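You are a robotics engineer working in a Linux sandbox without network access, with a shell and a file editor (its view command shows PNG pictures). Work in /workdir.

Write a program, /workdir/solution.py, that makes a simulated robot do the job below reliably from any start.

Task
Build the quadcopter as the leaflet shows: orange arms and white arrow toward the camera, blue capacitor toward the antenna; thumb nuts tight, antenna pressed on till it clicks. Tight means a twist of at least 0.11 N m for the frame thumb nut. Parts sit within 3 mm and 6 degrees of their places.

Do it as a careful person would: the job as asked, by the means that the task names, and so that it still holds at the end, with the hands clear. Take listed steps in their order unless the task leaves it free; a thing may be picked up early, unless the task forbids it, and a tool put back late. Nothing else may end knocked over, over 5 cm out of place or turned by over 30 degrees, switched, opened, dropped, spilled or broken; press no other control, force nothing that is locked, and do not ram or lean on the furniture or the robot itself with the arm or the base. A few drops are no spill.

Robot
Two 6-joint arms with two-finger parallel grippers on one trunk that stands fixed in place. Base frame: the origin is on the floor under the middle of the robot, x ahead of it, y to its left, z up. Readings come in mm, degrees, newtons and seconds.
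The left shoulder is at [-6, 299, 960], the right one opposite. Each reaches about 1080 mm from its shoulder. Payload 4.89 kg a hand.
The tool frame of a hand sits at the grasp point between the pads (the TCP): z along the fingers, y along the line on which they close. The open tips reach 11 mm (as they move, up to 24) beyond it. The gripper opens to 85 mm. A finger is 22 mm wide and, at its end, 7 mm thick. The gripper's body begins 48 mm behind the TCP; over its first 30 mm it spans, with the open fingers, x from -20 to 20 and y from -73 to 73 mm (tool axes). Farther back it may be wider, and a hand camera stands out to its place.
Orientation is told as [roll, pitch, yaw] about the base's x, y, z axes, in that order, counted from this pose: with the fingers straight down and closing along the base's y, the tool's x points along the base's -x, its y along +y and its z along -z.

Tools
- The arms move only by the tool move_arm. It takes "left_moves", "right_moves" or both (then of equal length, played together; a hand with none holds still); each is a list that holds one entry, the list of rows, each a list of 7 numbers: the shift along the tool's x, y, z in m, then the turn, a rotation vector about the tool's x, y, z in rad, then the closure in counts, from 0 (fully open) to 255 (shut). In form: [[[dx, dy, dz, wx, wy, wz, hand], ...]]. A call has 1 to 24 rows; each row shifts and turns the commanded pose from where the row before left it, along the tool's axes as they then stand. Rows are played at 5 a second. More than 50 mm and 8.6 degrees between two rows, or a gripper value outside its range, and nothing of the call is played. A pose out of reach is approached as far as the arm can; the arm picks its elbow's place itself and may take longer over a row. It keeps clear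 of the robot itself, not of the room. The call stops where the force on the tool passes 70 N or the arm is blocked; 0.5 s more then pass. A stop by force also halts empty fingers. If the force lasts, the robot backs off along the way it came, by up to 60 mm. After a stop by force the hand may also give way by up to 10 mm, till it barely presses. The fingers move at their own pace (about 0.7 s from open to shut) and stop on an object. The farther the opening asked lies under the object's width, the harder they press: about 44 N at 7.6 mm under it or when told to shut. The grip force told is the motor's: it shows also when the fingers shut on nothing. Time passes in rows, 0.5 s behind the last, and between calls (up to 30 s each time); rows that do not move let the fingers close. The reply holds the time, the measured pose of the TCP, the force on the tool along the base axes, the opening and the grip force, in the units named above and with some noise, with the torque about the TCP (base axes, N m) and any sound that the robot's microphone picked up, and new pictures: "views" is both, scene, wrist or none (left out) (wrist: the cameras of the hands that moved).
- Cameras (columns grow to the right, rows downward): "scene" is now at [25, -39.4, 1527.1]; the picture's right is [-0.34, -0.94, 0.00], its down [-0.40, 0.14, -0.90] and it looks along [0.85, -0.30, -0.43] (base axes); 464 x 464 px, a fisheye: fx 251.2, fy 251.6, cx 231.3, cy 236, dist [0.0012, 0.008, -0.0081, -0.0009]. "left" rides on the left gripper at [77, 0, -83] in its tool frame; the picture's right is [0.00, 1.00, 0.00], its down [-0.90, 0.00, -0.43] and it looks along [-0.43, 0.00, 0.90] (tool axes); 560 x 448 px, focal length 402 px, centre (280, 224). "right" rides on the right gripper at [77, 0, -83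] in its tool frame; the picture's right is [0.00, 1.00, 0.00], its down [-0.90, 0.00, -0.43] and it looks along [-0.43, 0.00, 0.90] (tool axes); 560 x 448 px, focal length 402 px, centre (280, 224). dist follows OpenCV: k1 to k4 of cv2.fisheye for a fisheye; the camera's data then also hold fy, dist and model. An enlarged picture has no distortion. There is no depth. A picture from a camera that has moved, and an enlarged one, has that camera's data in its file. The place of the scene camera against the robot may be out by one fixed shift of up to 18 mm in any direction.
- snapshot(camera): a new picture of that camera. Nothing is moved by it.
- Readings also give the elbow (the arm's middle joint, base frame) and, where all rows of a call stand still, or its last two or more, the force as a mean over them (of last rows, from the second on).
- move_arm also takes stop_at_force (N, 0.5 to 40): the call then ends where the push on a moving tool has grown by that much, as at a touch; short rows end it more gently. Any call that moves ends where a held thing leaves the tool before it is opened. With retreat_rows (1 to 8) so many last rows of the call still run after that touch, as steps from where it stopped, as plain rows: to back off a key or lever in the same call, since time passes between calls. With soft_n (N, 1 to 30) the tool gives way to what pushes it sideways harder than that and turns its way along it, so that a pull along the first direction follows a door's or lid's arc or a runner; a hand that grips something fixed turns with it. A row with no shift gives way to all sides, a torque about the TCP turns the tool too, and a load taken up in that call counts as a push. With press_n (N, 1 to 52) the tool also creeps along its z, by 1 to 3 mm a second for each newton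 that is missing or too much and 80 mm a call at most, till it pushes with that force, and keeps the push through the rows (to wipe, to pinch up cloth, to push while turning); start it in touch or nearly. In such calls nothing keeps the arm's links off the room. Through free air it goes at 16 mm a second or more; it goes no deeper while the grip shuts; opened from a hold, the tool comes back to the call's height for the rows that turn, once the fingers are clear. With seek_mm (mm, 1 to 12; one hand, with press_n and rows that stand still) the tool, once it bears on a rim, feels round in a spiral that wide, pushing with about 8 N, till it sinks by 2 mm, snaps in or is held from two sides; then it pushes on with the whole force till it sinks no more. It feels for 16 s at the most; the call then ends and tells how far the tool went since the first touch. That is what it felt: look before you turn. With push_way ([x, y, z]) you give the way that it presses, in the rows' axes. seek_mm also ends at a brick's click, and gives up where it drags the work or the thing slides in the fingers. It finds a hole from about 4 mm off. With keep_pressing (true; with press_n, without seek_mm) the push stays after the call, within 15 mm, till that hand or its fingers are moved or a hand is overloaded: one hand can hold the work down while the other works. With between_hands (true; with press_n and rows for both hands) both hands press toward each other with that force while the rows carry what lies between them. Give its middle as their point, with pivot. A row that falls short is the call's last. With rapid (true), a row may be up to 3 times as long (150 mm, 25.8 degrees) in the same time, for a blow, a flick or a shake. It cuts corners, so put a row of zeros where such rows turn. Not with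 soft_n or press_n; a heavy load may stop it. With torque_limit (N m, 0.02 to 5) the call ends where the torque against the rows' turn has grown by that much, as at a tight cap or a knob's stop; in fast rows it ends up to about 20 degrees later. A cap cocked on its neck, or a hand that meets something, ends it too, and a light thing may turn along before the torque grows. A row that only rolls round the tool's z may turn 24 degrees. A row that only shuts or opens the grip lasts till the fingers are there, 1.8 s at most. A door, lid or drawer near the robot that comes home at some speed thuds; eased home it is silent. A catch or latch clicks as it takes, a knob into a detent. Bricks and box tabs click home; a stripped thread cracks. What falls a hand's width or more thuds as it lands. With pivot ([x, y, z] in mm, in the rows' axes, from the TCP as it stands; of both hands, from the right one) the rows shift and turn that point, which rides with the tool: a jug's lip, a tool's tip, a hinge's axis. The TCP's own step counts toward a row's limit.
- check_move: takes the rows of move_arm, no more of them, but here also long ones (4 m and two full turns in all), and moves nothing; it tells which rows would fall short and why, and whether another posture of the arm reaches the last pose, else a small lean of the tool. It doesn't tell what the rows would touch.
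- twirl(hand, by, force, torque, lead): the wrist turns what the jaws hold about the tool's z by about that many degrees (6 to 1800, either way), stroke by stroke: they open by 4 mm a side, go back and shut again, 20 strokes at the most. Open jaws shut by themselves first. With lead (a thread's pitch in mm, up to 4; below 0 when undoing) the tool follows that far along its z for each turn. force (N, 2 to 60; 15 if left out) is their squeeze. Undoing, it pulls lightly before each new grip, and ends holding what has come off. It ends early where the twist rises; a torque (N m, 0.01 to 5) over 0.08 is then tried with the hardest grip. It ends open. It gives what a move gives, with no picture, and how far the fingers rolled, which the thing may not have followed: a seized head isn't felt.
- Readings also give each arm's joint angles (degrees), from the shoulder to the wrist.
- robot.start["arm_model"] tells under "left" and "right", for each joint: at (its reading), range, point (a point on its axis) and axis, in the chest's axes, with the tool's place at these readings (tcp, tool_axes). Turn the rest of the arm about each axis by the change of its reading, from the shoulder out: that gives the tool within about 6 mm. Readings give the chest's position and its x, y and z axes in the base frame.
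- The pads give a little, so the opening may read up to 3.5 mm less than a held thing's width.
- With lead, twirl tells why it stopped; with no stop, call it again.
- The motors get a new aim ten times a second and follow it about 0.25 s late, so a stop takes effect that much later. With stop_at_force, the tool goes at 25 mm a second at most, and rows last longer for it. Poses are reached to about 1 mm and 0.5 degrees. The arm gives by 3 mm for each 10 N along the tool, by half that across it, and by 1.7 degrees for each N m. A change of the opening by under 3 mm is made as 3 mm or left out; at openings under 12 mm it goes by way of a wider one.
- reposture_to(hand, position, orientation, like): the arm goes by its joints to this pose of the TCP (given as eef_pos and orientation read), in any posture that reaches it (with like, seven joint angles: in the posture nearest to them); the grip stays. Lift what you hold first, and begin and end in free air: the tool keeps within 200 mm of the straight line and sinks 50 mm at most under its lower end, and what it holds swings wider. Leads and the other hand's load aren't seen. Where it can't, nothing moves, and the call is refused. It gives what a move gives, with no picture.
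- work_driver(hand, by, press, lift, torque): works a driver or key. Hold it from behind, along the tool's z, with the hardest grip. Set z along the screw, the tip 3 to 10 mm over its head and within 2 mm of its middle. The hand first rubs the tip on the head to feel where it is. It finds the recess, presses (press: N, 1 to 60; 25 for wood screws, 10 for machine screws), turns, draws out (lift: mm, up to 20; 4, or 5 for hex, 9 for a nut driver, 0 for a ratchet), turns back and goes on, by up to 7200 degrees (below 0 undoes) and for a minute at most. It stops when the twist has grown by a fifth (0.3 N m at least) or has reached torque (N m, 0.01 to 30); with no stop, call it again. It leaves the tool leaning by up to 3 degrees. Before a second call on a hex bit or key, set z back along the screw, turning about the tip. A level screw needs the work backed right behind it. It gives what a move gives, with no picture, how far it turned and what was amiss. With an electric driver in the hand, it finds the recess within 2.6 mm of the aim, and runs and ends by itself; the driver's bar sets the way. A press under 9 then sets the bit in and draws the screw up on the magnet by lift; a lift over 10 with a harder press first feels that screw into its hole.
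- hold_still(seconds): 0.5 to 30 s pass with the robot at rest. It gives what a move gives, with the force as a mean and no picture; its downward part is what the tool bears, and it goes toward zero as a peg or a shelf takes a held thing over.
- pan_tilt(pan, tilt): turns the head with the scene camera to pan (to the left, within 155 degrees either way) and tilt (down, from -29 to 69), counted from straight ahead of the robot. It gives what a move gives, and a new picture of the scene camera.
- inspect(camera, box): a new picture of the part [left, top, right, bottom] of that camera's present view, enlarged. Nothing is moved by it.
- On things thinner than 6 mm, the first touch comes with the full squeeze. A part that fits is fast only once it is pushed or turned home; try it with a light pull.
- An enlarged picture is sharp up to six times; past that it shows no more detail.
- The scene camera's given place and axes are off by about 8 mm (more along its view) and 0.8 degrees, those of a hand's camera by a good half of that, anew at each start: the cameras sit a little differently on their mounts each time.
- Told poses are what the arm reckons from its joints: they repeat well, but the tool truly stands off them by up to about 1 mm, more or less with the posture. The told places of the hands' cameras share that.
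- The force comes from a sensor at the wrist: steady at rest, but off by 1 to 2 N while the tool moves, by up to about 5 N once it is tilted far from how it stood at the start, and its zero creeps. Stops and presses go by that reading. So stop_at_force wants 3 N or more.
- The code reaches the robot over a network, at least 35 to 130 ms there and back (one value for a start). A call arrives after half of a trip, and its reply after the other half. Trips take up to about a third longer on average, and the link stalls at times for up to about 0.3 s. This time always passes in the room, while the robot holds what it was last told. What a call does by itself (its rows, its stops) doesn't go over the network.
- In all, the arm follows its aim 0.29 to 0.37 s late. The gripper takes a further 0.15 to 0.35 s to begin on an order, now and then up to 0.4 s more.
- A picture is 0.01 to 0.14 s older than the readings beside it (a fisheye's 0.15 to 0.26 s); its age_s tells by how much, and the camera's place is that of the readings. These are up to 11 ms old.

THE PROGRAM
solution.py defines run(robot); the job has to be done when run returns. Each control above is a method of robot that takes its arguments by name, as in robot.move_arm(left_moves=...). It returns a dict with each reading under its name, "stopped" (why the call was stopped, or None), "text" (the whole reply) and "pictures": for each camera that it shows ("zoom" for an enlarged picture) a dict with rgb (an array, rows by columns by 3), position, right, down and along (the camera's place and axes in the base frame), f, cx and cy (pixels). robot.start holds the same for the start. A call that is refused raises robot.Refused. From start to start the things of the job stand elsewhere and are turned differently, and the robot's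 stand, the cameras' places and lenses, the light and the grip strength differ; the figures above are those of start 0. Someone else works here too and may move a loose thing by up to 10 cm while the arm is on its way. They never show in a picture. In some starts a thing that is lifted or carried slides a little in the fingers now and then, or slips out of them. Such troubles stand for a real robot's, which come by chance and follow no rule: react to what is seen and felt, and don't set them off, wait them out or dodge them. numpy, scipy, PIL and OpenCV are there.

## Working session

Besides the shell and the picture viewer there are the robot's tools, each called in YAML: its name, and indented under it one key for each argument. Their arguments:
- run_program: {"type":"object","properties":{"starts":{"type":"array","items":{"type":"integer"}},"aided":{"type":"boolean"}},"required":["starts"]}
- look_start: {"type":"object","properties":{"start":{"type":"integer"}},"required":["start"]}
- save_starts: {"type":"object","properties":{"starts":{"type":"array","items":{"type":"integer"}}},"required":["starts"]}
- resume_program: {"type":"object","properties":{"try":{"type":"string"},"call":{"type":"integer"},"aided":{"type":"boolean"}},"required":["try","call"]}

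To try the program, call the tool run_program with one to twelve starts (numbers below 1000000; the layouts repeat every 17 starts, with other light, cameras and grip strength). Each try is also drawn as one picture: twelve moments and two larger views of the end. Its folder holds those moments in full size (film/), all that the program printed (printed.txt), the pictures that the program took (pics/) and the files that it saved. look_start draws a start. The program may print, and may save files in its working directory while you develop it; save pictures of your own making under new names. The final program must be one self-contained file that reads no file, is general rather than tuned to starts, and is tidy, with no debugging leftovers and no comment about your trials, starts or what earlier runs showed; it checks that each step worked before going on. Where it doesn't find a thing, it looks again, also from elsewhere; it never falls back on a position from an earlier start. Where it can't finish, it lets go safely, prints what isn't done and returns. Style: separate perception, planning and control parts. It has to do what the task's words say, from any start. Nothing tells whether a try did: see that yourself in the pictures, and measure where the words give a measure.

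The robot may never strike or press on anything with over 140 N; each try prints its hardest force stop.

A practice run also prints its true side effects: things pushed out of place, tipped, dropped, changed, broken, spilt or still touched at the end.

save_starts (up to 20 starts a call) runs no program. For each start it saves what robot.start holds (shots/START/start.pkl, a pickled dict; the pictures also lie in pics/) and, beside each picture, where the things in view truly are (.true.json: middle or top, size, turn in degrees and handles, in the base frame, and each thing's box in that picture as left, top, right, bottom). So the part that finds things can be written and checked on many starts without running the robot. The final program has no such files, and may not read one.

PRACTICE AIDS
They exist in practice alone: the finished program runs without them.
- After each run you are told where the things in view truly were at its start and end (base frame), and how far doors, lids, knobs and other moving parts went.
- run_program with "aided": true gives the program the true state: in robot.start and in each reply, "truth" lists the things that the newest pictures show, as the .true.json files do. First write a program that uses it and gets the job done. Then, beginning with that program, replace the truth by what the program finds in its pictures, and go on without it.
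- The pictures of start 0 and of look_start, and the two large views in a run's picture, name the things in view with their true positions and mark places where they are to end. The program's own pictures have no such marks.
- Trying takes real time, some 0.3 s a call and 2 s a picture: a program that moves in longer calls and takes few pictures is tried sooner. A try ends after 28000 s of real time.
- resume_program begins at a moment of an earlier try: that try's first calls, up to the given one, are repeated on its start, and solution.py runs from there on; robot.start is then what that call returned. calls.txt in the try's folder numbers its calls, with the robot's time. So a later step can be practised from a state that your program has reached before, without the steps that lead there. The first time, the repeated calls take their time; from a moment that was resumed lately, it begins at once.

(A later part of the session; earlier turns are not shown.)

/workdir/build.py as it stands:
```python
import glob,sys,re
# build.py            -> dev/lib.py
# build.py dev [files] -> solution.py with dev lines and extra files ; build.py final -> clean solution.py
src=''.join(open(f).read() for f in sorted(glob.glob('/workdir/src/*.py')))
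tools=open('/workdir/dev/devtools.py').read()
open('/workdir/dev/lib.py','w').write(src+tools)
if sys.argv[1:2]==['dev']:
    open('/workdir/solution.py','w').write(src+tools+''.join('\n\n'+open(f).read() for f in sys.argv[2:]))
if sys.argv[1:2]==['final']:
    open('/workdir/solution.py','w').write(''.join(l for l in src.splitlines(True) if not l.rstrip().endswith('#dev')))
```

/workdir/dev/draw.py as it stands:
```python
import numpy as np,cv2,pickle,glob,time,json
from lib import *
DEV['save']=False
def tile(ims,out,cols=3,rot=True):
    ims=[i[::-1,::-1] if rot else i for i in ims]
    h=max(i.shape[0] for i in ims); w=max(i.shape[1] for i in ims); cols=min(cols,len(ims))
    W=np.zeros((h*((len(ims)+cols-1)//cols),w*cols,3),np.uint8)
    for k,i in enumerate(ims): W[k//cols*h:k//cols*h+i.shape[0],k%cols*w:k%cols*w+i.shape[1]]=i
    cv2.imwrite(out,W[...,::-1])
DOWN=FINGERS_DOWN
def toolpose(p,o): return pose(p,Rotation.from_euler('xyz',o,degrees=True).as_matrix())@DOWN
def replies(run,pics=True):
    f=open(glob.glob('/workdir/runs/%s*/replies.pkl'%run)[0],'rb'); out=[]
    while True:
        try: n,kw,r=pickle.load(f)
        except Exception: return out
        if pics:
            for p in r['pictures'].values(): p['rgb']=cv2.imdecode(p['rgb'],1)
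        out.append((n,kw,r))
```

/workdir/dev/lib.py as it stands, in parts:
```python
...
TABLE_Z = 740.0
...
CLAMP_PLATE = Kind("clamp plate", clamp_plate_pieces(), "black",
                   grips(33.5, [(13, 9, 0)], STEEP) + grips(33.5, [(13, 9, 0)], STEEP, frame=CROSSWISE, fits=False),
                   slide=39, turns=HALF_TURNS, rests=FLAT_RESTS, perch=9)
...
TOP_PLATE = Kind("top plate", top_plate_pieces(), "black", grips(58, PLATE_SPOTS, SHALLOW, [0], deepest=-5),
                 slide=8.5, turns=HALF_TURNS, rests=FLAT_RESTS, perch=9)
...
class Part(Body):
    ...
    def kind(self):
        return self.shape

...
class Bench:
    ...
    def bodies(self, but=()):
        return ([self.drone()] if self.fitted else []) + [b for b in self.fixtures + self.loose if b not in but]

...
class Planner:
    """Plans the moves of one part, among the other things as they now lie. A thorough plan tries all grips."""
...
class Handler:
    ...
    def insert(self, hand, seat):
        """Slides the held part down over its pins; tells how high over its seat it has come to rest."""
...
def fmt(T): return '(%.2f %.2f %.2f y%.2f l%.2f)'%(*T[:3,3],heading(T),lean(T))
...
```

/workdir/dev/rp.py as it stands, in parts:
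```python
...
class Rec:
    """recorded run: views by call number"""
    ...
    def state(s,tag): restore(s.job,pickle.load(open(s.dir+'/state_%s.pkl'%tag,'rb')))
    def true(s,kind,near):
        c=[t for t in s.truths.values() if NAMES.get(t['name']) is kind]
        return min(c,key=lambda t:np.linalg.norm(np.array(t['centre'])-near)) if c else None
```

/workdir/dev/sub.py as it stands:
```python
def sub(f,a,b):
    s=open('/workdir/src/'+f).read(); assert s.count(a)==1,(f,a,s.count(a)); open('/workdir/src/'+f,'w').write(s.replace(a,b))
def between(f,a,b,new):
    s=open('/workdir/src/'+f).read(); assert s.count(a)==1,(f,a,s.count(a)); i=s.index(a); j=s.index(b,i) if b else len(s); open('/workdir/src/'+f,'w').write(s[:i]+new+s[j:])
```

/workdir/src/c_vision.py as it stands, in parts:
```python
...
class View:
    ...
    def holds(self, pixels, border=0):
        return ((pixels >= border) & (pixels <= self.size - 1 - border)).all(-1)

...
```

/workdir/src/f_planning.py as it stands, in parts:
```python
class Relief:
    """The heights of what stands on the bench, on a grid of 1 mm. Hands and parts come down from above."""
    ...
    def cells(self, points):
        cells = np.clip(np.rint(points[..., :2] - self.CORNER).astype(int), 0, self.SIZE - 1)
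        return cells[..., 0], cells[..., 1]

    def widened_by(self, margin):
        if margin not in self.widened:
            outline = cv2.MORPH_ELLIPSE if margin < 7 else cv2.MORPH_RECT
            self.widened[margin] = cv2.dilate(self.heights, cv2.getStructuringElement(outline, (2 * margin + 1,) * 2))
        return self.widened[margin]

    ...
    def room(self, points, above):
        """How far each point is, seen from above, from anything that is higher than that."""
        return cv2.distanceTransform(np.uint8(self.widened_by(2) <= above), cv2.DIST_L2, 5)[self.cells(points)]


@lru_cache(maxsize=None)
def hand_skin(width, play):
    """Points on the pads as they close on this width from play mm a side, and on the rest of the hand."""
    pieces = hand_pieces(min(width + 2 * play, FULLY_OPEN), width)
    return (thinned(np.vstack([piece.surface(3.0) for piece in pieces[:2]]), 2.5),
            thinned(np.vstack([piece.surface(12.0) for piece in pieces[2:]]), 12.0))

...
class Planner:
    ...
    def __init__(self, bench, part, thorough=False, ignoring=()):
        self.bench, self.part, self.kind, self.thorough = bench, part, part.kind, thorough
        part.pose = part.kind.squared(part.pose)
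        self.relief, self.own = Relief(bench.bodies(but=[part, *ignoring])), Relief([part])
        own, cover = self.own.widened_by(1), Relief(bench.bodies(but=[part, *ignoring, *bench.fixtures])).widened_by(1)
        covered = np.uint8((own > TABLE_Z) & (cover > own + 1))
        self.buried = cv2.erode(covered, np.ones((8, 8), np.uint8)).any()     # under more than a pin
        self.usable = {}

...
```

```bash
cd /workdir && cat src/bb_kinds.py dev/devtools.py dev/t28.py dev/drops.py dev/floor.py dev/rp.py
```

```text
class Shape:
    """Pieces that belong together."""

    def __init__(self, pieces):
        self.pieces = pieces
        self.vertices = np.vstack([piece.vertices for piece in pieces])
        self.low, self.high = self.vertices.min(0), self.vertices.max(0)
        self.centre = (self.low + self.high) / 2
        self.radius = np.linalg.norm(self.vertices - self.centre, axis=1).max()

    @cached_property
    def skin(self):
        return thinned(np.vstack([piece.surface(1.2) for piece in self.pieces]), 0.8)

    @cached_property
    def rough_skin(self):
        return thinned(self.skin, 4.0)


@dataclass(eq=False)
class Body:
    """A shape at a pose."""
    shape: Shape
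    pose: np.ndarray

    @property
    def pieces(self):
        return self.shape.pieces

    @property
    def centre(self):
        return place(self.pose, self.shape.centre)

    def at(self, new_pose):
        return Body(self.shape, new_pose)

    def vertices(self):
        return place(self.pose, self.shape.vertices)

    def crossed_by(self, origin, rays):
        """Whether any of the unit rays, given in the body's frame, comes near it."""
        offset = self.shape.centre - origin
        return bool(((rays @ offset) ** 2 >= offset @ offset - self.shape.radius ** 2).any())


# ======================================================================================================
# The kit: how each part is gripped, how it may lie, and where it goes
# ======================================================================================================

@dataclass(eq=False)
class Grip:
    tool: np.ndarray    # the tool's pose in the part's frame
    width: float
    cost: float
    fits: bool          # whether the part can be fitted with it, or only moved
    plunge: float       # how much farther the fingers go down if they meet nothing


def grips(width, spots, tilts=(0, 15, 30), sides=(0, 180), frame=np.eye(4), fits=True, deepest=np.inf):
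    """Grips that close along the y axis of a frame on the part. Each spot is the x and z of the fingertips and
    a cost. The hand may lean by the tilts in the plane of its pads, with its camera on either side.
    Thin parts need all the depth there is: beside them the fingers feel their way down to the deepest z."""
    found = []
    for (x, z, cost), side, tilt in itertools.product(spots, sides, sorted({*tilts, *(-t for t in tilts)})):
        tips = frame @ shift(x, 0, z + 6 * np.sin(np.radians(abs(tilt)))) @ turn("z", side)
        tool = tips @ turn("y", tilt) @ FINGERS_DOWN @ shift(z=-fingertip(width))
        found.append(Grip(tool, width, cost + (tilt < 0) * 0.3 + (side != 0) * 0.7, fits, max(z - deepest, 0)))
    return found


def improvised_grips(shape, frame):
    """Grips from above in a frame on the shape, closing along its y axis on two spots that face each other.
    The shape is mapped in the plane of the pads: how far each side of it stands out, in cells of 1 mm."""
    def under_pads(half_width, lowest, highest):
        size = highest - lowest + 1
        return np.roll(ndimage.maximum_filter(sides, (1, 2 * half_width + 1, size)), -lowest - size // 2, 2)

    points = place(inverse(frame), shape.skin)
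    corner = points.min(0) - (12, 0, 12)
    cells = np.rint(points - corner).astype(int)[:, ::2]
    sides = np.full((2, *cells.max(0) + (13, 64)), -1e3)
    for side, sign in zip(sides, (1, -1)):
        np.maximum.at(side, tuple(cells.T), sign * points[:, 1])
    outer, thickness, found = under_pads(12, -1, 62), under_pads(2, -2, 2).sum(0), []
    middle = place(inverse(frame), shape.centre) - corner
    for depth, cost in ((1, 3), (3, 1.2), (5, 0.4), (9, 0)):
        firm = (outer - under_pads(9, depth, 18) < 0.35).all(0) & (outer.sum(0) > 1.5) & (outer.sum(0) < 72)
        for x, z in np.argwhere(firm & ~np.roll(firm, -1, 1)):
            if (x - round(middle[0])) % 7 or cells[:, 1].max() - z > 62:
                continue
            width = outer[:, x, z].sum()
            contact = (thickness[max(x - 9, 0):x + 10, z + depth:z + 19] > width - 0.7).sum()
            tips = frame @ shift(corner[0] + x, (outer[0, x, z] - outer[1, x, z]) / 2, corner[2] + z)
            if contact:
                total = cost + min(25 / contact, 2) + abs(x - middle[0]) / 25 + 1.5 * (width < 6)
                found += [Grip(tips @ spin @ FINGERS_DOWN @ shift(z=-fingertip(width)), round(width), total, False,
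                               3 * (depth < 5)) for spin in HALF_TURNS]
    return found


class Kind(Shape):
    """A kind of part. Turns are the moves that leave it looking and fitting the same; rests are the ways in which
    it can be laid on a flat floor, the proper one first; slide is how far it goes down over its pins; perch is how
    high above the floor it may be expected, for parts that lie on ribs or on other parts; foot is the point about
    which it may rock as it lies."""

    def __init__(self, name, pieces, key_colour, grip_list=(), slide=0.0, turns=(np.eye(4),), rests=(np.eye(4),),
                 perch=0.0, foot=None):
        super().__init__(pieces)
        self.name, self.key_colour = name, key_colour
        self.slide, self.perch, self.foot = slide, perch, foot
        self.turns = np.array(turns)
        self.rests = [self.grounded(rest) for rest in rests]
        self.round = len(turns) > 2
        self.grips = [grip for grip in grip_list if not self.round or self.across_axis(grip)]
        self.key = Shape([piece for piece in pieces if piece.colour == key_colour and piece.traced])

    def across_axis(self, grip):
        """Whether the pads reach well past the part's axis; a round part slips out of them otherwise."""
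        axis = place(inverse(grip.tool), np.linspace(self.low, self.high, 100) * UP)
        return ((np.abs(axis[:, 0]) < FINGER_WIDTH / 2 - 2.5) & (axis[:, 2] < fingertip(grip.width) - 2.5)).any()

    @cached_property
    def all_grips(self):
        """The usual grips, and those that serve when the part has fallen or lies in a tight place."""
        closings = [np.eye(4)] if self.round else [turn("z", angle) for angle in (0, 90, 45, -45)]
        frames = [closing @ turn("y", angle) for closing in closings for angle in range(0, 360, 15)]
        frames += [SIDES[0] @ turn("y", angle) for angle in range(0, 15 if self.round else 360, 15)]
        return self.grips + [grip for frame in frames for grip in improvised_grips(self, frame)]

    def grounded(self, frame):
        """The pose with this orientation at which the part just touches a floor at height 0."""
        return pose((0, 0, -(self.vertices @ frame[2, :3]).min()), frame[:3, :3])

    def turned_like(self, frame, model):
        """Of the poses that look the same as this one, the one that is nearest to the model."""
        options = frame @ self.turns
        nearest = options[np.einsum("nij,ij->n", options[:, :3, :3], model[:3, :3]).argmax()]
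        return nearest @ turn("z", heading(inverse(nearest) @ model)) if self.round else nearest

    def squared(self, frame):
        """The pose, with a round part that leans rolled about its axis so that grips on it close level."""
        leaning = self.round and 5 < lean(frame) < 175
        return frame @ turn("z", np.degrees(np.arctan2(frame[2, 1], frame[2, 0]))) if leaning else frame

    def alike(self, a, b, apart, turned_by):
        """Whether two poses differ by less than so many mm and degrees."""
        a = self.turned_like(a, b)
        angle = lean(inverse(b) @ a) if self.round else angle_between(a, b)
        return np.linalg.norm(place(a, self.centre) - place(b, self.centre)) < apart and angle < turned_by


HALF_TURNS = [np.eye(4), turn("z", 180)]
ROUND = [turn("z", angle) for angle in range(0, 360, 15)]
SIDES = [turn("x", 90), turn("x", -90)]
CROSSWISE, UPSIDE_DOWN = turn("z", 90), turn("y", 180)
# A flat part is turned over by standing it on its edge, leaning so that it tips the right way up.
FLAT_RESTS = [np.eye(4), turn("y", 75), turn("y", -75), UPSIDE_DOWN]
SHALLOW, STEEP = (0, 10, 20, 30), (0, 15, 30, 45)
BOARD_SPOTS = [(x, z, abs(x) / 6 + cost) for x in (0, 7, -7) for z, cost in ((1, 0), (3.2, 1))]
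PLATE_SPOTS = [(x, z, abs(x) / 15 + cost) for x in (0, 12, -12, 25, -25) for z, cost in ((-3, 0), (0.9, 1), (3.2, 3))]


def motor_arm(colour):
    held = grips(12.4, [(48, -3, 0), (48, 0.8, 0.8)]) + grips(12, [(72, -2, 2.5), (24, 0.8, 2.5)])
    for spin in ROUND[::2]:
        held += grips(28, [(0, 11, 3)], STEEP, [0], shift(*MOTOR) @ spin, fits=False)
    return Kind(f"{colour} motor arm", motor_arm_pieces(colour), colour, held, slide=44, foot=(*MOTOR, -11),
                rests=[turn("y", -5.4), np.eye(4), *(turn("y", -3.7) @ side for side in SIDES)])


BOTTOM_PLATE = Kind("bottom plate", bottom_plate_pieces(), "black", grips(58, [(0, 4, 0), (0, 7, 1)], STEEP))
ORANGE_ARM, TEAL_ARM = motor_arm("orange"), motor_arm("teal")
CLAMP_PLATE = Kind("clamp plate", clamp_plate_pieces(), "black",
                   grips(33.5, [(13, 9, 0)], STEEP) + grips(33.5, [(13, 9, 0)], STEEP, frame=CROSSWISE, fits=False),
                   slide=39, turns=HALF_TURNS, rests=FLAT_RESTS, perch=9)
SPEED_CONTROLLER = Kind("speed controller", speed_controller_pieces(), "red",
                        grips(42, BOARD_SPOTS, SHALLOW, deepest=-2), slide=18.5, rests=FLAT_RESTS)
FLIGHT_CONTROLLER = Kind("flight controller", flight_controller_pieces(), "blue",
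                         grips(39, BOARD_SPOTS, SHALLOW, deepest=-2)
                         + grips(39, BOARD_SPOTS, SHALLOW, frame=CROSSWISE, fits=False, deepest=-2),
                         slide=10.5, rests=FLAT_RESTS)
NOSE_CAMERA = Kind("nose camera", nose_camera_pieces(), "crimson",
                   grips(32, [(-1.5, 6, 0), (-1.5, 11, 0.4), (3, 11, 1)], STEEP)
                   + grips(28.5, [(0, 6, 2)], STEEP, frame=shift(4.2) @ CROSSWISE, fits=False),
                   slide=12, rests=[np.eye(4), turn("y", -90), *SIDES, UPSIDE_DOWN])
STANDOFF = Kind("standoff", standoff_pieces(), "red",
                grips(10.5, [(0, 13, 0), (0, 19, 0.8), *((x, 15, 1) for x in (3.2, -3.2, 5, -5))], STEEP, [0]),
                slide=36.5, turns=ROUND + [shift(z=28) @ turn("x", 180) @ spin for spin in ROUND],
                rests=[np.eye(4), turn("y", 90)])
TOP_PLATE = Kind("top plate", top_plate_pieces(), "black", grips(58, PLATE_SPOTS, SHALLOW, [0], deepest=-5),
                 slide=8.5, turns=HALF_TURNS, rests=FLAT_RESTS, perch=9)
NUT = Kind("thumb nut", nut_pieces(), "gold",
           grips(17, [(0, 3, 0)], [0], [0])
           + grips(17, [(x, z, 0.1 + abs(x) / 6 + (z - 3) / 3) for x in (0, 4, -4, 7.5, -7.5) for z in (3, 6)],
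                   (0, 12, 24, 36), [0], fits=False),
           slide=6, turns=ROUND, rests=[np.eye(4), turn("y", 90), UPSIDE_DOWN])
ANTENNA = Kind("antenna", antenna_pieces(), "red",
               grips(17.6, [(0, 53, 0)], (0, 15), [0])
               + grips(17.6, [(0, 53, 0), (2, 54, 0.5), (-2, 54, 0.5)], (30, 45), [0], fits=False),
               slide=8, turns=ROUND, rests=[np.eye(4), turn("y", 87.5)])

ARM_TRAY = Kind("arm tray", tray_pieces(270, [(x, -4.5, 14, 3.5, 15) for x in (-67.5, -17.5, 32.5, 82.5)]), "tray")
PLATE_TRAY = Kind("plate tray", tray_pieces(280, [(56, y, 17.5, 3.5, 13) for y in (14, -24.5)]
                                            + [(x, -106, 3.5, 20, 13) for x in (-30, 40)],
                                            [(-25.5, y) for y in (107.5, 61, 14.5, -31)]), "tray")
LEAFLET = Kind("leaflet", leaflet_pieces(), "white")

# The steps of the leaflet: each part with its seat in the bottom plate's frame.
LEAFLET_STEPS = [
    *[(ORANGE_ARM if x > 0 else TEAL_ARM, shift(x, y, 11) @ turn("z", np.sign(y) * (45 if x > 0 else 135)))
      for x, y in STUDS],
    (CLAMP_PLATE, shift(z=16)),
    (SPEED_CONTROLLER, shift(z=21.5)),
    (FLIGHT_CONTROLLER, shift(z=29.5)),
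    (NOSE_CAMERA, shift(CAMERA_PINS[0][0], 0, 11)),
    *[(STANDOFF, shift(x, y, 18.5)) for x, y in STUDS],
    (TOP_PLATE, shift(z=46.5)),
    *[(NUT, shift(*STUDS[corner], 49)) for corner in (0, 2, 1, 3)],
    (ANTENNA, shift(*SOCKET, 15)),
]
KIT = Counter([BOTTOM_PLATE] + [kind for kind, _ in LEAFLET_STEPS])
FINISHED_DRONE = Shape(BOTTOM_PLATE.pieces + [p.moved(seat) for kind, seat in LEAFLET_STEPS for p in kind.pieces])


# ---------------- development tools ----------------
import time as _time, pickle as _pickle
DEV={'n':0,'save':True,'t0':_time.time(),'robot':None}
def fmt(T): return '(%.2f %.2f %.2f y%.2f l%.2f)'%(*T[:3,3],heading(T),lean(T))
def fmte(E): return '[%.2f %.2f %.2f | %.2f %.2f %.2f]'%(*E[:3,3],*np.degrees(to_vector(E)))
def log(*a):
    r=DEV['robot']; t=' '.join(['#%d'%(r.n if r else 0),*[('%.2f'%x if isinstance(x,(float,np.floating)) else str(x)) for x in a]])
    if DEV.get('file'): DEV['file'].write(t+'\n'); DEV['file'].flush()
    elif not DEV.get('quiet'): print(t,flush=True)
def overlay(view,bodies,others=(),scale=1,reach=1.0,hand=False,gamma=0.75):
    im=(255*(np.clip(view.rgb,0,255)/255)**gamma).astype(np.uint8)
    im=cv2.resize(im,None,fx=scale,fy=scale,interpolation=cv2.INTER_CUBIC)
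    P=lambda p:tuple(int(round(x)) for x in ((p+0.5)*scale-0.5)*16)
    for b in bodies:
        c=expected_contour(view,b,[o for o in list(bodies)+list(others) if o is not b],spacing=4)
        if not len(c.points): continue
        t,f,cl=find_edges(view,b.pose,c,reach); m,_,_,ps=edge_terms(view,b.pose,c,t)
        for p,ff,mm,s in zip(view.project(place(b.pose,c.points)),f,m,ps):
            col=(255,0,255) if not ff else ((0,255,0) if abs(mm)<2.5*np.hypot(.12,.4*s) else (255,255,0))
            cv2.circle(im,P(p),14,col,-1,cv2.LINE_AA,4)
    if hand:
        for pc in view.hand.pieces:
            h=cv2.convexHull(np.clip(view.project(place(view.hand.pose,pc.vertices))*scale,-2e4,2e4).astype(np.int32)); cv2.polylines(im,[h],True,(0,255,255),1)
    return im
def show(tag,views,bodies,others=(),hand=False):
    if not DEV['save']: return
    r=DEV['robot']
    desc=lambda b:(getattr(b.shape,'name',None) or ('drone',[(q.kind.name,q.seat) for q in DEV['job'].bench.fitted]),b.pose)
    _pickle.dump(dict(tag=tag,n=r.n,views=[(v.call,v.told,v.eye.error,v.eye.gains,v.hand.pose,v.opening) for v in views],bodies=[desc(b) for b in bodies],others=[desc(b) for b in others]),r.g); r.g.flush()
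    for i,v in enumerate(views):
        cv2.imwrite('o%04d_%s%d.jpg'%(r.n if r else 0,tag,i),overlay(v,bodies,others,hand=hand)[::-1,::-1,::-1])
class Spy:
    def __init__(s,robot):
        s.r=robot; s.start=robot.start; s.Refused=robot.Refused; s.n=0; s.time=0; DEV['robot']=s; s.f=open('replies.pkl','wb'); s.truth={}; s.g=open('shows.pkl','wb'); s.keep('start',{},robot.start); DEV['file']=open('log.txt','w')
    def keep(s,name,kw,r):
        r=dict(r); r['pictures']={k:{**p,'rgb':cv2.imencode('.png',p['rgb'])[1]} for k,p in (r.get('pictures') or {}).items()}
        _pickle.dump((name,kw,r),s.f); s.f.flush()
    def __getattr__(s,name):
        def plain(**kw):
            r=getattr(s.r,name)(**kw); s.n+=1; s.keep(name,kw,r); s.truth=r.get('truth') or s.truth; s.time=r.get('time',s.time); return r
        def call(**kw):
            d=DEV.get('drop'); key=d and d[1].side+'_moves'
            if d and d[1].load and key in kw and s.time+0.2*(len(kw[key][0])-1)>d[0]:
                rows=kw[key][0]; k=max(0,int((d[0]-s.time)/0.2)); h=d[1]; c=int(255*(1-min(h.opening+9,85)/85.2)); DEV['drop']=None; DEV['drops']=DEV.get('drops',0)+1
                rows=rows[:k]+[r[:6]+[c] for r in (rows[k:k+3]+[[0.]*7]*3)[:3]]
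                plain(**{**kw,key:[rows[-24:] if len(rows)<=24 else rows[:21]+rows[-3:]]}); r=dict(plain(**{key:[[[0.]*6+[255]]]})); r['stopped']='DROPPED by harness'
                log('DROP',h.load.part.kind.name,'at',r[h.side+'_eef_pos'],'opening',r[h.side+'_gripper_width']); return r
            return plain(**kw)
        return call
    def lifting(s,hand):
        rng=np.random.default_rng(); p=DEV.get('p_drop',{}); p=p.get(hand.load.part.kind.name,p.get('*',0))*0.3**DEV.get('drops',0)
        DEV['drop']=(s.time+rng.uniform(1,DEV.get('t_drop',13)),hand) if rng.random()<p else None
NAMES={'bottom plate':BOTTOM_PLATE,'orange motor arm':ORANGE_ARM,'teal motor arm':TEAL_ARM,'standoff':STANDOFF,'clamp plate':CLAMP_PLATE,'speed controller board':SPEED_CONTROLLER,'flight controller board':FLIGHT_CONTROLLER,'nose camera':NOSE_CAMERA,'top plate':TOP_PLATE,'frame thumb nut':NUT,'tail antenna':ANTENNA}
KN={k.name:k for k in [*NAMES.values(),ARM_TRAY,PLATE_TRAY,LEAFLET]}
def state(job):
    b=job.bench
    return dict(loose=[(q.kind.name,q.pose) for q in b.loose],fitted=[(q.kind.name,q.seat) for q in b.fitted],site=b.site,outline=b.outline,fixtures=[(q.shape.name,q.pose) for q in b.fixtures],
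        call=DEV['robot'].n,hands=[(h.closure,h.eye.error,h.eye.gains) for h in job.arms.hands])
def dump(job,tag): _pickle.dump(state(job),open('state_%s.pkl'%tag,'wb'))
def restore(job,d):
    b=job.bench; b.site=d['site']; b.outline=d['outline']; b.loose=[Part(KN[n],T) for n,T in d['loose']]; b.fixtures=[Body(KN[n],T) for n,T in d['fixtures']]
    for n,S in d['fitted']:
        p=Part(KN[n],S); b.loose.append(p); b.add_to_drone(p,S)
    for h,(c,e,g) in zip(job.arms.hands,d['hands']): h.closure,h.eye.error,h.eye.gains=c,e,g; h.kinematics.bench_ends=b.outline[np.abs(b.outline[:,1])>0.9]
def truth_of(part):
    c=[t for t in DEV['robot'].truth if NAMES.get(t['name']) is part.kind]
    if not c: return 'no truth'
    t=min(c,key=lambda t:np.linalg.norm(np.array(t['centre'])-part.centre)); p=360/len(part.kind.turns)
    return 'err %s yaw %.0f lean %.0f/%.0f'%((part.centre-t['centre']).round(1),0 if part.kind.round else (heading(part.pose)-t['yaw']+p/2)%p-p/2,lean(part.pose),t['tilt'])
# dry run of the planner from a survey state
from rp import *
def dry(job,name):
    b=job.bench; out=[]; t0=time.time(); job.scout.find=lambda kind:None if b.of_kind(kind) else (_ for _ in ()).throw(Impasse('none '+kind.name))
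    def carry(t):
        if isinstance(t,Drag):
            out.append('DRAG %s %s %s'%(t.hand.side[0],t.part.kind.name[:6],t.way.round())); t.part.pose=shift(*t.way)@t.part.pose; return False
        g=inverse(FINGERS_DOWN)@t.grip.tool; ti=lambda T:round(float(180-lean(T@t.grip.tool)))
        out.append('%s%s %s c%.1f t%d/%d p%.0f%s'%(t.hand.side[0].upper(),'' if t.final else '~',t.part.kind.name[:6],t.cost,ti(t.start),ti(t.goal),t.play,'' if t.final else ' ->(%d,%d,%d)'%(*t.goal[:2,3],heading(t.goal))))
        t.part.pose=t.goal
        if t.final: b.add_to_drone(t.part,inverse(b.site)@t.goal)
        return t.final
    job.carry_out=carry; DEV['quiet']=True; DEV['limit']=0; DEV['troubles']=0
    try:
        job.persist(job.place_bottom_plate)
        for kind,seat in LEAFLET_STEPS: job.persist(job.advance,kind,seat)
        res='OK'
    except Impasse as e: res='FAIL %s'%e
    print(name,res,fmt(b.site),len(out),'%.0fs'%(time.time()-t0),' | '.join(out),flush=True)
if __name__=='__main__':
  for run in sys.argv[1:]:
    r=Rec(run,0); r.state('survey'); dry(r.job,run)
  import resource; print('max rss MB',resource.getrusage(resource.RUSAGE_SELF).ru_maxrss//1024)
DEV['p_drop']={'*':0.65,'bottom plate':0.4}
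# mode B stress: drop parts along the way to the drone, then recover till the final grip has been taken
def run(robot):
    robot=Spy(robot); job=Job(robot); b=job.bench; H=job.handler; rng=np.random.default_rng(); done=[]; t_end=_time.time()+DEV.get('minutes',45)*60
    job.persist(job.scout.survey,attempts=4); dump(job,'survey'); job.persist(job.place_bottom_plate)
    seats={k:s for k,s in LEAFLET_STEPS}; real_next=next_move; skip=[]
    class Proxy:
        def __getattr__(s,n): return getattr(b,n)
        def of_kind(s,*k): return [p for p in b.of_kind(*k) if not any(np.linalg.norm(p.centre-c)<5 for c in skip)] or b.of_kind(*k)
    globals()['next_move']=lambda bench,*a:real_next(Proxy(),*a)
    def fake_fit(hand,seat):
        H.empty(hand); done.append(1)
    H.fit=fake_fit
    def scramble(kind):
        job.scout.find(kind); part=rng.choice(b.of_kind(kind)); skip[:]=[p.centre for p in b.of_kind(kind) if p is not part]
        move=cheapest(Planner(b,part).aside(h,0) for h in job.arms.hands) or cheapest(Planner(b,part,True).aside(h,None) for h in job.arms.hands)
        if not move: log('cannot scramble',kind.name); raise Impasse('noscramble')
        job.move=move
        if not H.take(move): return False
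        hand=move.hand
        for i in range(300):
            f=rng.uniform(0.05,0.95); spot=(1-f)*part.centre+f*b.drone().centre+rng.normal(size=3)*25; spot[2]=TABLE_Z+20
            tool=pose(spot,hand.pose[:3,:3])@turn('y',rng.uniform(-1,1)*DEV.get('tilt',70))@turn('x',rng.uniform(-15,15))
            tool=raised(tool,rises(job.arms.relief(),[tool],hand.skin(),TABLE_Z+35)[0])
            if slants(tool[None])[0]<72 and hand.kinematics.reaches([tool,raised(tool,60)]).all() and inset(b.outline,spot[None,:2])[0]>70 and tool[2,3]<TABLE_Z+110: break
        else: tool=hand.aim
        job.arms.travel(hand,tool); hand.set_opening(min(hand.opening+10,85)); hand.set_opening(0); log('DROP',kind.name,fmt(hand.pose@hand.load.in_hand),hand.opening)
        job.recover(); return True
    def step(kind):
        job.advance(kind,seats[kind]); return bool(done)
    kinds=[KN[n] for n in DEV.get('kinds',['thumb nut','thumb nut','standoff','antenna','nose camera','top plate','flight controller','speed controller','clamp plate'])]
    for i in rng.permutation(len(kinds)):
        if _time.time()>t_end: break
        kind=kinds[i]; log('=== trial',kind.name); DEV['troubles']=0; done.clear(); n0=robot.n
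        try:
            job.persist(scramble,kind,attempts=4); dump(job,'d%d'%robot.n); job.persist(step,kind,attempts=12); res='OK'
        except Impasse as e:
            res='FAILED %s'%e
            try: job.recover()
            except Exception as e2: log('recover failed',e2)
        log('=== result',kind.name,res); print(kind.name,res,n0,robot.n)
    job.withdraw()
from draw import *
import sys,lib
class Fake:
    class Refused(Exception): pass
    def __init__(s,start): s.start=start; s.n=0
class Rec:
    """recorded run: views by call number"""
    def __init__(s,run,upto=10**9):
        s.dir=glob.glob('/workdir/runs/%s'%run)[0]; f=open(s.dir+'/replies.pkl','rb'); s.R=[]
        while len(s.R)<=upto:
            try: s.R.append(pickle.load(f))
            except Exception: break
        s.robot=Fake(s.R[0][2]); s.job=Job(s.robot); s.b=s.job.bench; s.H={h.side:h for h in s.job.arms.hands}; s.meta={}; s.truths={}
        for n,(name,kw,r) in enumerate(s.R):
            if 'left_eef_pos' in r: last=r
            if name in('snapshot','inspect'): s.meta[n]=(kw['camera'],name,last)
            for t in r.get('truth') or []: s.truths.setdefault((t['name'],tuple(t['centre'])),t)
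    def view(s,n):
        side,name,last=s.meta[n]; h=s.H[side]; h.read(last); p=dict(s.R[n][2]['pictures']['zoom' if name=='inspect' else side]); p['rgb']=cv2.imdecode(p['rgb'],1); s.robot.n=n
        v=h.view_from(p); v.side=side; v.kind=name; return v
    def views(s,a,b,side=None,kind=None): return [s.view(n) for n,m in s.meta.items() if a<=n<=b and side in(None,m[0]) and kind in(None,m[1])]
    def gains(s):
        vs=s.views(0,24)
        for h in s.H.values(): h.eye.gains=colour_gains([v.raw for v in vs if v.eye is h.eye])
        return vs
    def state(s,tag): restore(s.job,pickle.load(open(s.dir+'/state_%s.pkl'%tag,'rb')))
    def true(s,kind,near):
        c=[t for t in s.truths.values() if NAMES.get(t['name']) is kind]
        return min(c,key=lambda t:np.linalg.norm(np.array(t['centre'])-near)) if c else None
```

```bash
cd /workdir && python3 build.py && cat > dev/t42.py <<'E'
from rp import *
for run in sys.argv[1:]:
    r=Rec(run,60); r.state('survey'); b=r.b
    for p in b.loose:
        if p.kind in (CLAMP_PLATE,TOP_PLATE) or Planner(b,p).buried:
            t=r.true(p.kind,p.centre)
            print(run,p.kind.name,fmt(p.pose),'buried',Planner(b,p).buried, t and (np.round(p.centre-t['centre'],1),t.get('tilt')))
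E
python3 dev/t42.py 027_start12 027_start13 027_start14 027_start15 024_start19 024_start20 024_start23 023_start1 023_start4 023_start7 025_start8 025_start9 025_start10 025_start11; grep -E "clamp|top plate" runs/027_start13/log.txt | head -20
```

```text
027_start12 top plate (766.72 -589.19 754.49 y0.04 l3.49) buried False (array([ 0.7, -1.1,  1.5]), 0)
027_start12 clamp plate (665.81 -623.29 749.43 y118.84 l0.86) buried False (array([ 0.9, -1.4, -0.5]), 0)
027_start13 top plate (829.10 -687.24 754.16 y-3.16 l0.86) buried False (array([0.1, 0.8, 1.1]), 0)
027_start13 clamp plate (801.71 -711.70 754.60 y79.29 l4.74) buried True (array([ 0.2,  2.2, -0.3]), 1)
027_start14 top plate (819.61 -579.70 753.47 y-0.96 l0.58) buried True (array([-0.4,  0.3,  0.4]), 0)
027_start14 clamp plate (852.34 -612.10 755.63 y99.59 l1.10) buried False (array([0.3, 0.1, 0.7]), 1)
027_start15 top plate (807.79 -575.23 753.40 y2.31 l0.41) buried True (array([0.8, 0.8, 0.4]), 0)
027_start15 clamp plate (771.76 -575.88 754.90 y105.57 l0.66) buried False (array([0.9, 0. , 0. ]), 0)
024_start19 top plate (815.42 -637.02 754.30 y0.11 l0.48) buried False None
024_start19 clamp plate (904.02 -502.66 751.89 y156.76 l5.26) buried False None
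024_start20 top plate (816.05 -587.06 753.20 y0.03 l0.25) buried False None
024_start20 clamp plate (825.93 -434.92 752.28 y89.82 l10.94) buried False None
024_start20 speed controller (834.93 -393.58 744.35 y-89.67 l0.01) buried True None
024_start23 top plate (815.50 -587.64 753.13 y179.85 l0.31) buried False None
024_start23 clamp plate (703.72 -604.21 750.92 y139.38 l0.29) buried False None
023_start1 top plate (915.37 -688.79 753.46 y0.03 l0.21) buried True None
023_start1 clamp plate (912.01 -709.57 756.41 y38.93 l1.12) buried False None
023_start4 top plate (822.69 -691.48 753.35 y0.69 l1.05) buried True None
023_start4 clamp plate (838.09 -718.40 755.38 y43.42 l0.90) buried False None
023_start7 top plate (764.87 -588.62 755.12 y-0.02 l4.80) buried False None
023_start7 clamp plate (643.99 -490.19 750.17 y89.72 l17.33) buried False None
025_start8 top plate (815.15 -688.18 753.84 y-0.20 l1.93) buried False (array([-0.8, -0.1,  0.8]), 0)
025_start8 clamp plate (885.54 -547.31 752.76 y140.48 l3.83) buried False (array([-0.7, -0.2, -0.2]), 4)
025_start8 flight controller (892.76 -493.12 744.20 y-90.29 l0.04) buried True (array([-0.2, -0.1,  0.2]), 0)
025_start9 top plate (815.93 -637.80 753.46 y-0.17 l1.52) buried False (array([-0.1,  0.3,  0.4]), 0)
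025_start9 clamp plate (887.96 -477.83 753.07 y97.08 l0.99) buried False (array([0. , 0.4, 0.2]), 1)
025_start10 top plate (843.05 -682.62 753.30 y-5.83 l0.88) buried False (array([-0.9, -0.6,  0.3]), 0)
025_start10 clamp plate (939.20 -575.56 751.23 y51.74 l4.43) buried False (array([-0.9, -0.7, -0.7]), 4)
025_start11 top plate (861.13 -570.84 753.93 y1.04 l0.54) buried True (array([-0.9, -0.8,  0.9]), 0)
025_start11 clamp plate (864.68 -555.86 755.97 y17.32 l0.36) buried False (array([-0.2, -0.8,  1.1]), 1)
#57      measure top plate free (829.10 -687.24 754.16 y-3.16 l0.86) 0.55 rest (829.28 -688.52 743.86 y-2.26 l0.02) 0.23 300.00
#57    new top plate (829.72 -688.97 752.80 y-3.00 l0.00) (829.10 -687.24 754.16 y-3.16 l0.86) 0.55 918.00
#57      measure clamp plate free (801.71 -711.70 754.60 y79.29 l4.74) 0.70 rest (803.95 -713.51 743.89 y78.16 l0.01) 0.20 63.00
#57    new clamp plate (802.31 -714.03 748.80 y79.50 l0.00) (801.71 -711.70 754.60 y79.29 l4.74) 0.70 288.00
#714 === trial top plate
#720      measure clamp plate free (800.48 -712.20 755.52 y79.68 l1.07) 0.90 rest (799.85 -714.26 743.84 y79.77 l0.00) 0.13 50.18
#720      measure top plate free (828.78 -687.85 753.65 y-3.00 l0.48) 0.75 rest (828.39 -686.97 744.16 y-3.32 l0.03) 0.18 199.49
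#720      measure top plate free (828.78 -687.85 753.65 y-3.00 l0.48) 0.75 rest (828.39 -686.97 744.16 y-3.32 l0.03) 0.18 199.49
#720      measure top plate free (828.78 -687.85 753.65 y-3.00 l0.47) 0.75 rest (828.39 -686.97 744.16 y-3.32 l0.03) 0.18 199.49
#720      measure top plate free (828.79 -687.85 753.65 y177.00 l0.49) 0.74 rest (828.39 -686.97 744.14 y176.67 l0.03) 0.18 202.22
#720      measure top plate free (830.14 -688.96 756.11 y174.92 l177.03) 0.33 rest (830.94 -688.12 747.85 y174.12 l179.97) 0.11 101.19
#720 examined top plate (828.78 -687.85 753.65 y-3.00 l0.48) 0.75 942.26
#734      measure top plate free (829.22 -688.42 753.69 y178.42 l0.73) 0.69 rest (829.30 -687.59 743.99 y178.65 l0.02) 0.19 327.00
#734    new top plate (829.12 -689.15 752.80 y178.50 l0.00) (829.22 -688.42 753.69 y178.42 l0.73) 0.69 1361.98
#734      measure top plate free (829.22 -688.42 753.69 y178.42 l0.73) 0.69 rest (829.30 -687.59 743.99 y178.66 l0.02) 0.19 324.00
#734      measure top plate free (829.23 -688.41 753.71 y-1.58 l0.76) 0.69 rest (829.41 -687.67 744.01 y-1.43 l0.03) 0.19 327.00
#734      measure top plate free (829.22 -688.47 755.90 y178.37 l179.82) 0.62 rest (829.33 -687.63 747.99 y178.82 l179.99) 0.22 321.00
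#734    admit top plate (829.22 -688.42 753.69 y178.42 l0.73) 0.69 1361.98
#734 cannot scramble top plate
#734 === result top plate FAILED noscramble
```

```bash
cd /workdir && python3 - <<'E'
import sys; sys.path.insert(0,'/workdir/dev')
from sub import *
sub('src/f_planning.py','''        own, cover = self.own.widened_by(1), Relief(bench.bodies(but=[part, *ignoring, *bench.fixtures])).widened_by(1)
        covered = np.uint8((own > TABLE_Z) & (cover > own + 1))
        self.buried = cv2.erode(covered, np.ones((8, 8), np.uint8)).any()     # under more than a pin
''','''        self.buried = Relief(bench.bodies(but=[part, *ignoring, *bench.fixtures])).covers(self.own)
''')
sub('src/f_planning.py','''        return cv2.distanceTransform(np.uint8(self.widened_by(2) <= above), cv2.DIST_L2, 5)[self.cells(points)]
''','''        return cv2.distanceTransform(np.uint8(self.widened_by(2) <= above), cv2.DIST_L2, 5)[self.cells(points)]

    def covers(self, other):
        """Whether something broader than a pin lies over what the other relief holds."""
        mine, theirs = self.widened_by(1), other.widened_by(1)
        shared = cv2.erode(np.uint8((mine > TABLE_Z) & (theirs > TABLE_Z)), np.ones((8, 8), np.uint8))
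        count, regions = cv2.connectedComponents(shared)
        return any(np.median((mine - theirs)[regions == region]) > 1 for region in range(1, count))
''')
E
python3 build.py; python3 dev/t42.py 027_start12 027_start13 027_start14 027_start15 024_start19 024_start20 024_start23 023_start1 023_start4 023_start7 025_start8 025_start9 025_start10 025_start11 | cut -c1-110
```

```text
027_start12 top plate (766.72 -589.19 754.49 y0.04 l3.49) buried False (array([ 0.7, -1.1,  1.5]), 0)
027_start12 clamp plate (665.81 -623.29 749.43 y118.84 l0.86) buried False (array([ 0.9, -1.4, -0.5]), 0)
027_start13 top plate (829.10 -687.24 754.16 y-3.16 l0.86) buried False (array([0.1, 0.8, 1.1]), 0)
027_start13 clamp plate (801.71 -711.70 754.60 y79.29 l4.74) buried True (array([ 0.2,  2.2, -0.3]), 1)
027_start14 top plate (819.61 -579.70 753.47 y-0.96 l0.58) buried True (array([-0.4,  0.3,  0.4]), 0)
027_start14 clamp plate (852.34 -612.10 755.63 y99.59 l1.10) buried False (array([0.3, 0.1, 0.7]), 1)
027_start15 top plate (807.79 -575.23 753.40 y2.31 l0.41) buried True (array([0.8, 0.8, 0.4]), 0)
027_start15 clamp plate (771.76 -575.88 754.90 y105.57 l0.66) buried False (array([0.9, 0. , 0. ]), 0)
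024_start19 top plate (815.42 -637.02 754.30 y0.11 l0.48) buried False None
024_start19 clamp plate (904.02 -502.66 751.89 y156.76 l5.26) buried False None
024_start20 top plate (816.05 -587.06 753.20 y0.03 l0.25) buried False None
024_start20 clamp plate (825.93 -434.92 752.28 y89.82 l10.94) buried False None
024_start20 speed controller (834.93 -393.58 744.35 y-89.67 l0.01) buried True None
024_start23 top plate (815.50 -587.64 753.13 y179.85 l0.31) buried False None
024_start23 clamp plate (703.72 -604.21 750.92 y139.38 l0.29) buried False None
023_start1 top plate (915.37 -688.79 753.46 y0.03 l0.21) buried True None
023_start1 clamp plate (912.01 -709.57 756.41 y38.93 l1.12) buried False None
023_start4 top plate (822.69 -691.48 753.35 y0.69 l1.05) buried True None
023_start4 clamp plate (838.09 -718.40 755.38 y43.42 l0.90) buried False None
023_start7 top plate (764.87 -588.62 755.12 y-0.02 l4.80) buried False None
023_start7 clamp plate (643.99 -490.19 750.17 y89.72 l17.33) buried False None
025_start8 top plate (815.15 -688.18 753.84 y-0.20 l1.93) buried False (array([-0.8, -0.1,  0.8]), 0)
025_start8 clamp plate (885.54 -547.31 752.76 y140.48 l3.83) buried False (array([-0.7, -0.2, -0.2]), 4)
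025_start8 flight controller (892.76 -493.12 744.20 y-90.29 l0.04) buried True (array([-0.2, -0.1,  0.2]), 0)
025_start9 top plate (815.93 -637.80 753.46 y-0.17 l1.52) buried False (array([-0.1,  0.3,  0.4]), 0)
025_start9 clamp plate (887.96 -477.83 753.07 y97.08 l0.99) buried False (array([0. , 0.4, 0.2]), 1)
025_start10 top plate (843.05 -682.62 753.30 y-5.83 l0.88) buried False (array([-0.9, -0.6,  0.3]), 0)
025_start10 clamp plate (939.20 -575.56 751.23 y51.74 l4.43) buried False (array([-0.9, -0.7, -0.7]), 4)
025_start11 top plate (861.13 -570.84 753.93 y1.04 l0.54) buried True (array([-0.9, -0.8,  0.9]), 0)
025_start11 clamp plate (864.68 -555.86 755.97 y17.32 l0.36) buried False (array([-0.2, -0.8,  1.1]), 1)Traceback (most recent call last):
  File "<stdin>", line 3, in <module>
  File "/workdir/dev/sub.py", line 2, in sub
    s=open('/workdir/src/'+f).read(); assert s.count(a)==1,(f,a,s.count(a)); open('/workdir/src/'+f,'w').write(s.replace(a,b))
      ~~~~^^^^^^^^^^^^^^^^^^^
FileNotFoundError: [Errno 2] No such file or directory: '/workdir/src/src/f_planning.py'
```

```bash
cd /workdir && (python3 dev/t28.py 024_start19 024_start20 024_start23 023_start1 023_start4 023_start7 018_start6 025_start8 > /tmp/a.txt 2>&1 & python3 dev/t28.py 025_start9 025_start10 025_start11 027_start12 027_start13 027_start14 027_start15 024_start22 > /tmp/b.txt 2>&1; wait); cat /tmp/a.txt /tmp/b.txt | sed -E 's/ \| R [a-z ]+c[0-4]\.[0-9] t[0-9]+\/[0-9]+ p[25]//g'
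```

```text
024_start19 OK (790.00 -240.00 740.00 y90.00 l0.00) 23 34s R~ bottom c0.6 t0/0 p5 ->(790,-240,90) | R~ flight c5.5 t0/0 p5 ->(860,-470,-75) | R~ thumb  c3.9 t12/12 p5 ->(860,-455,-14) | R~ thumb  c5.1 t12/12 p5 ->(830,-440,-14) | L~ antenn c3.0 t0/0 p5 ->(755,-5,-14)
024_start20 OK (790.00 -190.00 740.00 y90.00 l0.00) 25 38s R~ bottom c0.3 t0/0 p5 ->(790,-190,90) | L~ orange c3.8 t2/5 p5 ->(706,-35,0) | L~ teal m c4.6 t1/5 p5 ->(706,-35,0) | R~ flight c5.0 t0/0 p5 ->(860,-425,-59) | L~ nose c c4.6 t0/0 p5 ->(750,55,0) | R~ thumb  c3.6 t0/0 p5 ->(815,-545,-14) | L~ antenn c3.4 t0/0 p5 ->(755,55,-14)
024_start23 OK (810.00 -170.00 740.00 y105.00 l0.00) 26 43s R~ bottom c0.4 t0/0 p5 ->(810,-170,105) | L~ teal m c4.5 t2/5 p5 ->(728,30,29) | R~ flight c6.9 t0/0 p5 ->(830,-395,-59) | L~ nose c c6.4 t15/15 p5 ->(750,40,0) | R stando c7.5 t60/30 p5 | R~ thumb  c3.7 t0/0 p5 ->(845,-305,0) | R~ thumb  c4.6 t12/12 p5 ->(860,-425,-14) | R~ thumb  c4.8 t0/0 p5 ->(815,-545,-14) | L~ antenn c3.2 t0/0 p5 ->(755,40,-14)
023_start1 OK (880.00 -300.00 740.00 y90.00 l0.00) 25 35s R~ bottom c0.8 t0/0 p5 ->(880,-300,90) | R~ orange c8.9 t15/13 p5 ->(818,-145,-30) | R~ teal m c6.7 t24/25 p5 ->(796,-121,-45) | R~ teal m c10.1 t30/28 p5 ->(813,-172,-14) | R~ flight c5.8 t10/10 p5 ->(845,-545,-59) | R~ thumb  c8.8 t24/24 p5 ->(845,-575,-30) | L~ antenn c6.1 t15/15 p5 ->(845,-20,-14)
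023_start4 OK (790.00 -300.00 740.00 y90.00 l0.00) 23 29s R~ bottom c0.4 t0/0 p5 ->(790,-300,90) | R~ flight c4.0 t0/0 p5 ->(845,-500,-59) | L~ antenn c0.1 t0/0 p5 ->(800,130,-14) | L~ nose c c9.6 t30/30 p5 ->(767,-16,-59) | R~ thumb  c4.4 t12/12 p5 ->(830,-500,-14)
023_start7 OK (740.00 -190.00 740.00 y-90.00 l0.00) 24 35s R~ bottom c0.7 t0/0 p5 ->(740,-190,-90) | L~ teal m c3.3 t2/5 p5 ->(661,-50,0) | R~ flight c3.4 t0/0 p5 ->(830,-395,-59) | L~ nose c c4.5 t0/0 p5 ->(720,40,0) | R~ thumb  c4.3 t12/12 p5 ->(725,-305,0) | L~ antenn c2.7 t0/0 p5 ->(725,40,-14)
018_start6 OK (790.00 -190.00 740.00 y90.00 l0.00) 26 36s R~ bottom c0.3 t0/0 p5 ->(790,-190,90) | L~ teal m c4.6 t5/5 p5 ->(728,30,29) | R~ flight c6.5 t0/0 p5 ->(830,-425,-75) | L~ nose c c6.5 t15/15 p5 ->(765,40,0) | R stando c7.3 t60/30 p5 | R~ thumb  c3.5 t0/0 p5 ->(860,-425,-14) | R~ thumb  c3.7 t0/0 p5 ->(860,-395,-14) | R~ thumb  c4.8 t0/0 p5 ->(815,-545,-14) | L~ antenn c3.3 t0/0 p5 ->(770,40,-14)
025_start8 OK (790.00 -280.00 740.00 y90.00 l0.00) 25 27s R~ bottom c0.5 t0/0 p5 ->(790,-280,90) | R teal m c5.9 t29/30 p5 | R~ flight c5.3 t0/0 p5 ->(845,-500,-59) | L~ nose c c8.8 t0/0 p5 ->(767,-22,45) | R~ thumb  c3.1 t0/0 p5 ->(770,-410,-14) | R~ thumb  c3.6 t0/0 p5 ->(815,-650,-30) | R~ thumb  c3.7 t0/0 p5 ->(830,-530,-14) | L~ antenn c3.0 t0/0 p5 ->(770,-20,-30)
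max rss MB 1138
025_start9 FAIL none flight controller (790.00 -240.00 740.00 y-90.00 l0.00) 8 11s R~ bottom c0.2 t0/0 p5 ->(790,-240,-90) | R~ teal m c5.6 t29/25 p5 ->(743,-70,-30)
025_start10 OK (840.00 -280.00 740.00 y90.00 l0.00) 25 43s R~ bottom c0.3 t0/0 p5 ->(840,-280,90) | R~ orange c5.4 t30/25 p5 ->(773,-130,-30) | R~ teal m c8.3 t15/13 p5 ->(773,-130,-30) | R~ flight c5.7 t0/0 p5 ->(800,-395,-59) | L~ antenn c1.8 t15/15 p5 ->(815,130,14) | L~ nose c c7.5 t15/15 p5 ->(812,-8,59) | R~ thumb  c3.2 t0/0 p5 ->(800,-395,-14)
025_start11 OK (840.00 -180.00 740.00 y-90.00 l0.00) 25 34s R~ bottom c0.3 t0/0 p5 ->(840,-180,-90) | L~ orange c8.3 t19/20 p5 ->(753,-37,-14) | L~ teal m c10.1 t13/16 p5 ->(803,15,29) | R~ flight c4.1 t0/0 p5 ->(815,-290,-59) | L~ nose c c5.3 t0/0 p5 ->(810,38,14) | R~ thumb  c7.6 t12/12 p2 ->(815,-290,0) | L~ antenn c4.4 t0/0 p5 ->(815,40,-14)
027_start12 OK (740.00 -200.00 740.00 y90.00 l0.00) 22 27s R~ bottom c0.2 t0/0 p5 ->(740,-200,90) | R speed  c7.9 t10/10 p2 | R~ flight c5.0 t0/0 p5 ->(830,-395,-59) | L~ nose c c3.9 t0/0 p5 ->(705,40,0) | L~ antenn c2.6 t0/0 p5 ->(725,40,-14)
027_start13 OK (790.00 -300.00 740.00 y90.00 l0.00) 22 27s R~ bottom c0.2 t0/0 p5 ->(790,-300,90) | R~ top pl c4.4 t1/0 p5 ->(755,-785,-45) | R~ flight c3.7 t0/0 p5 ->(845,-500,-59) | L~ antenn c3.0 t0/0 p5 ->(770,-5,-14)
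027_start14 OK (790.00 -190.00 740.00 y-90.00 l0.00) 24 40s R~ bottom c0.5 t0/0 p5 ->(790,-190,-90) | L~ teal m c3.7 t0/5 p5 ->(721,40,0) | R~ flight c4.0 t0/0 p5 ->(860,-410,-59) | R~ thumb  c3.1 t0/0 p5 ->(830,-380,0) | R~ thumb  c3.6 t0/0 p5 ->(830,-425,-14) | L~ antenn c3.3 t0/0 p5 ->(755,40,-14)
027_start15 OK (790.00 -180.00 740.00 y-90.00 l0.00) 25 41s R~ bottom c0.2 t0/0 p5 ->(790,-180,-90) | L~ teal m c4.2 t2/5 p5 ->(728,30,29) | R~ flight c4.0 t0/0 p5 ->(860,-395,-59) | L~ nose c c7.6 t15/15 p5 ->(770,35,90) | R~ thumb  c3.7 t0/0 p5 ->(815,-530,-14) | R~ thumb  c3.8 t12/12 p5 ->(860,-410,-14) | L~ antenn c3.3 t0/0 p5 ->(755,40,-14)
024_start22 FAIL none orange motor arm (790.00 -290.00 740.00 y-90.00 l0.00) 2 5s R~ bottom c0.2 t0/0 p5 ->(790,-290,-90)
max rss MB 1127
```

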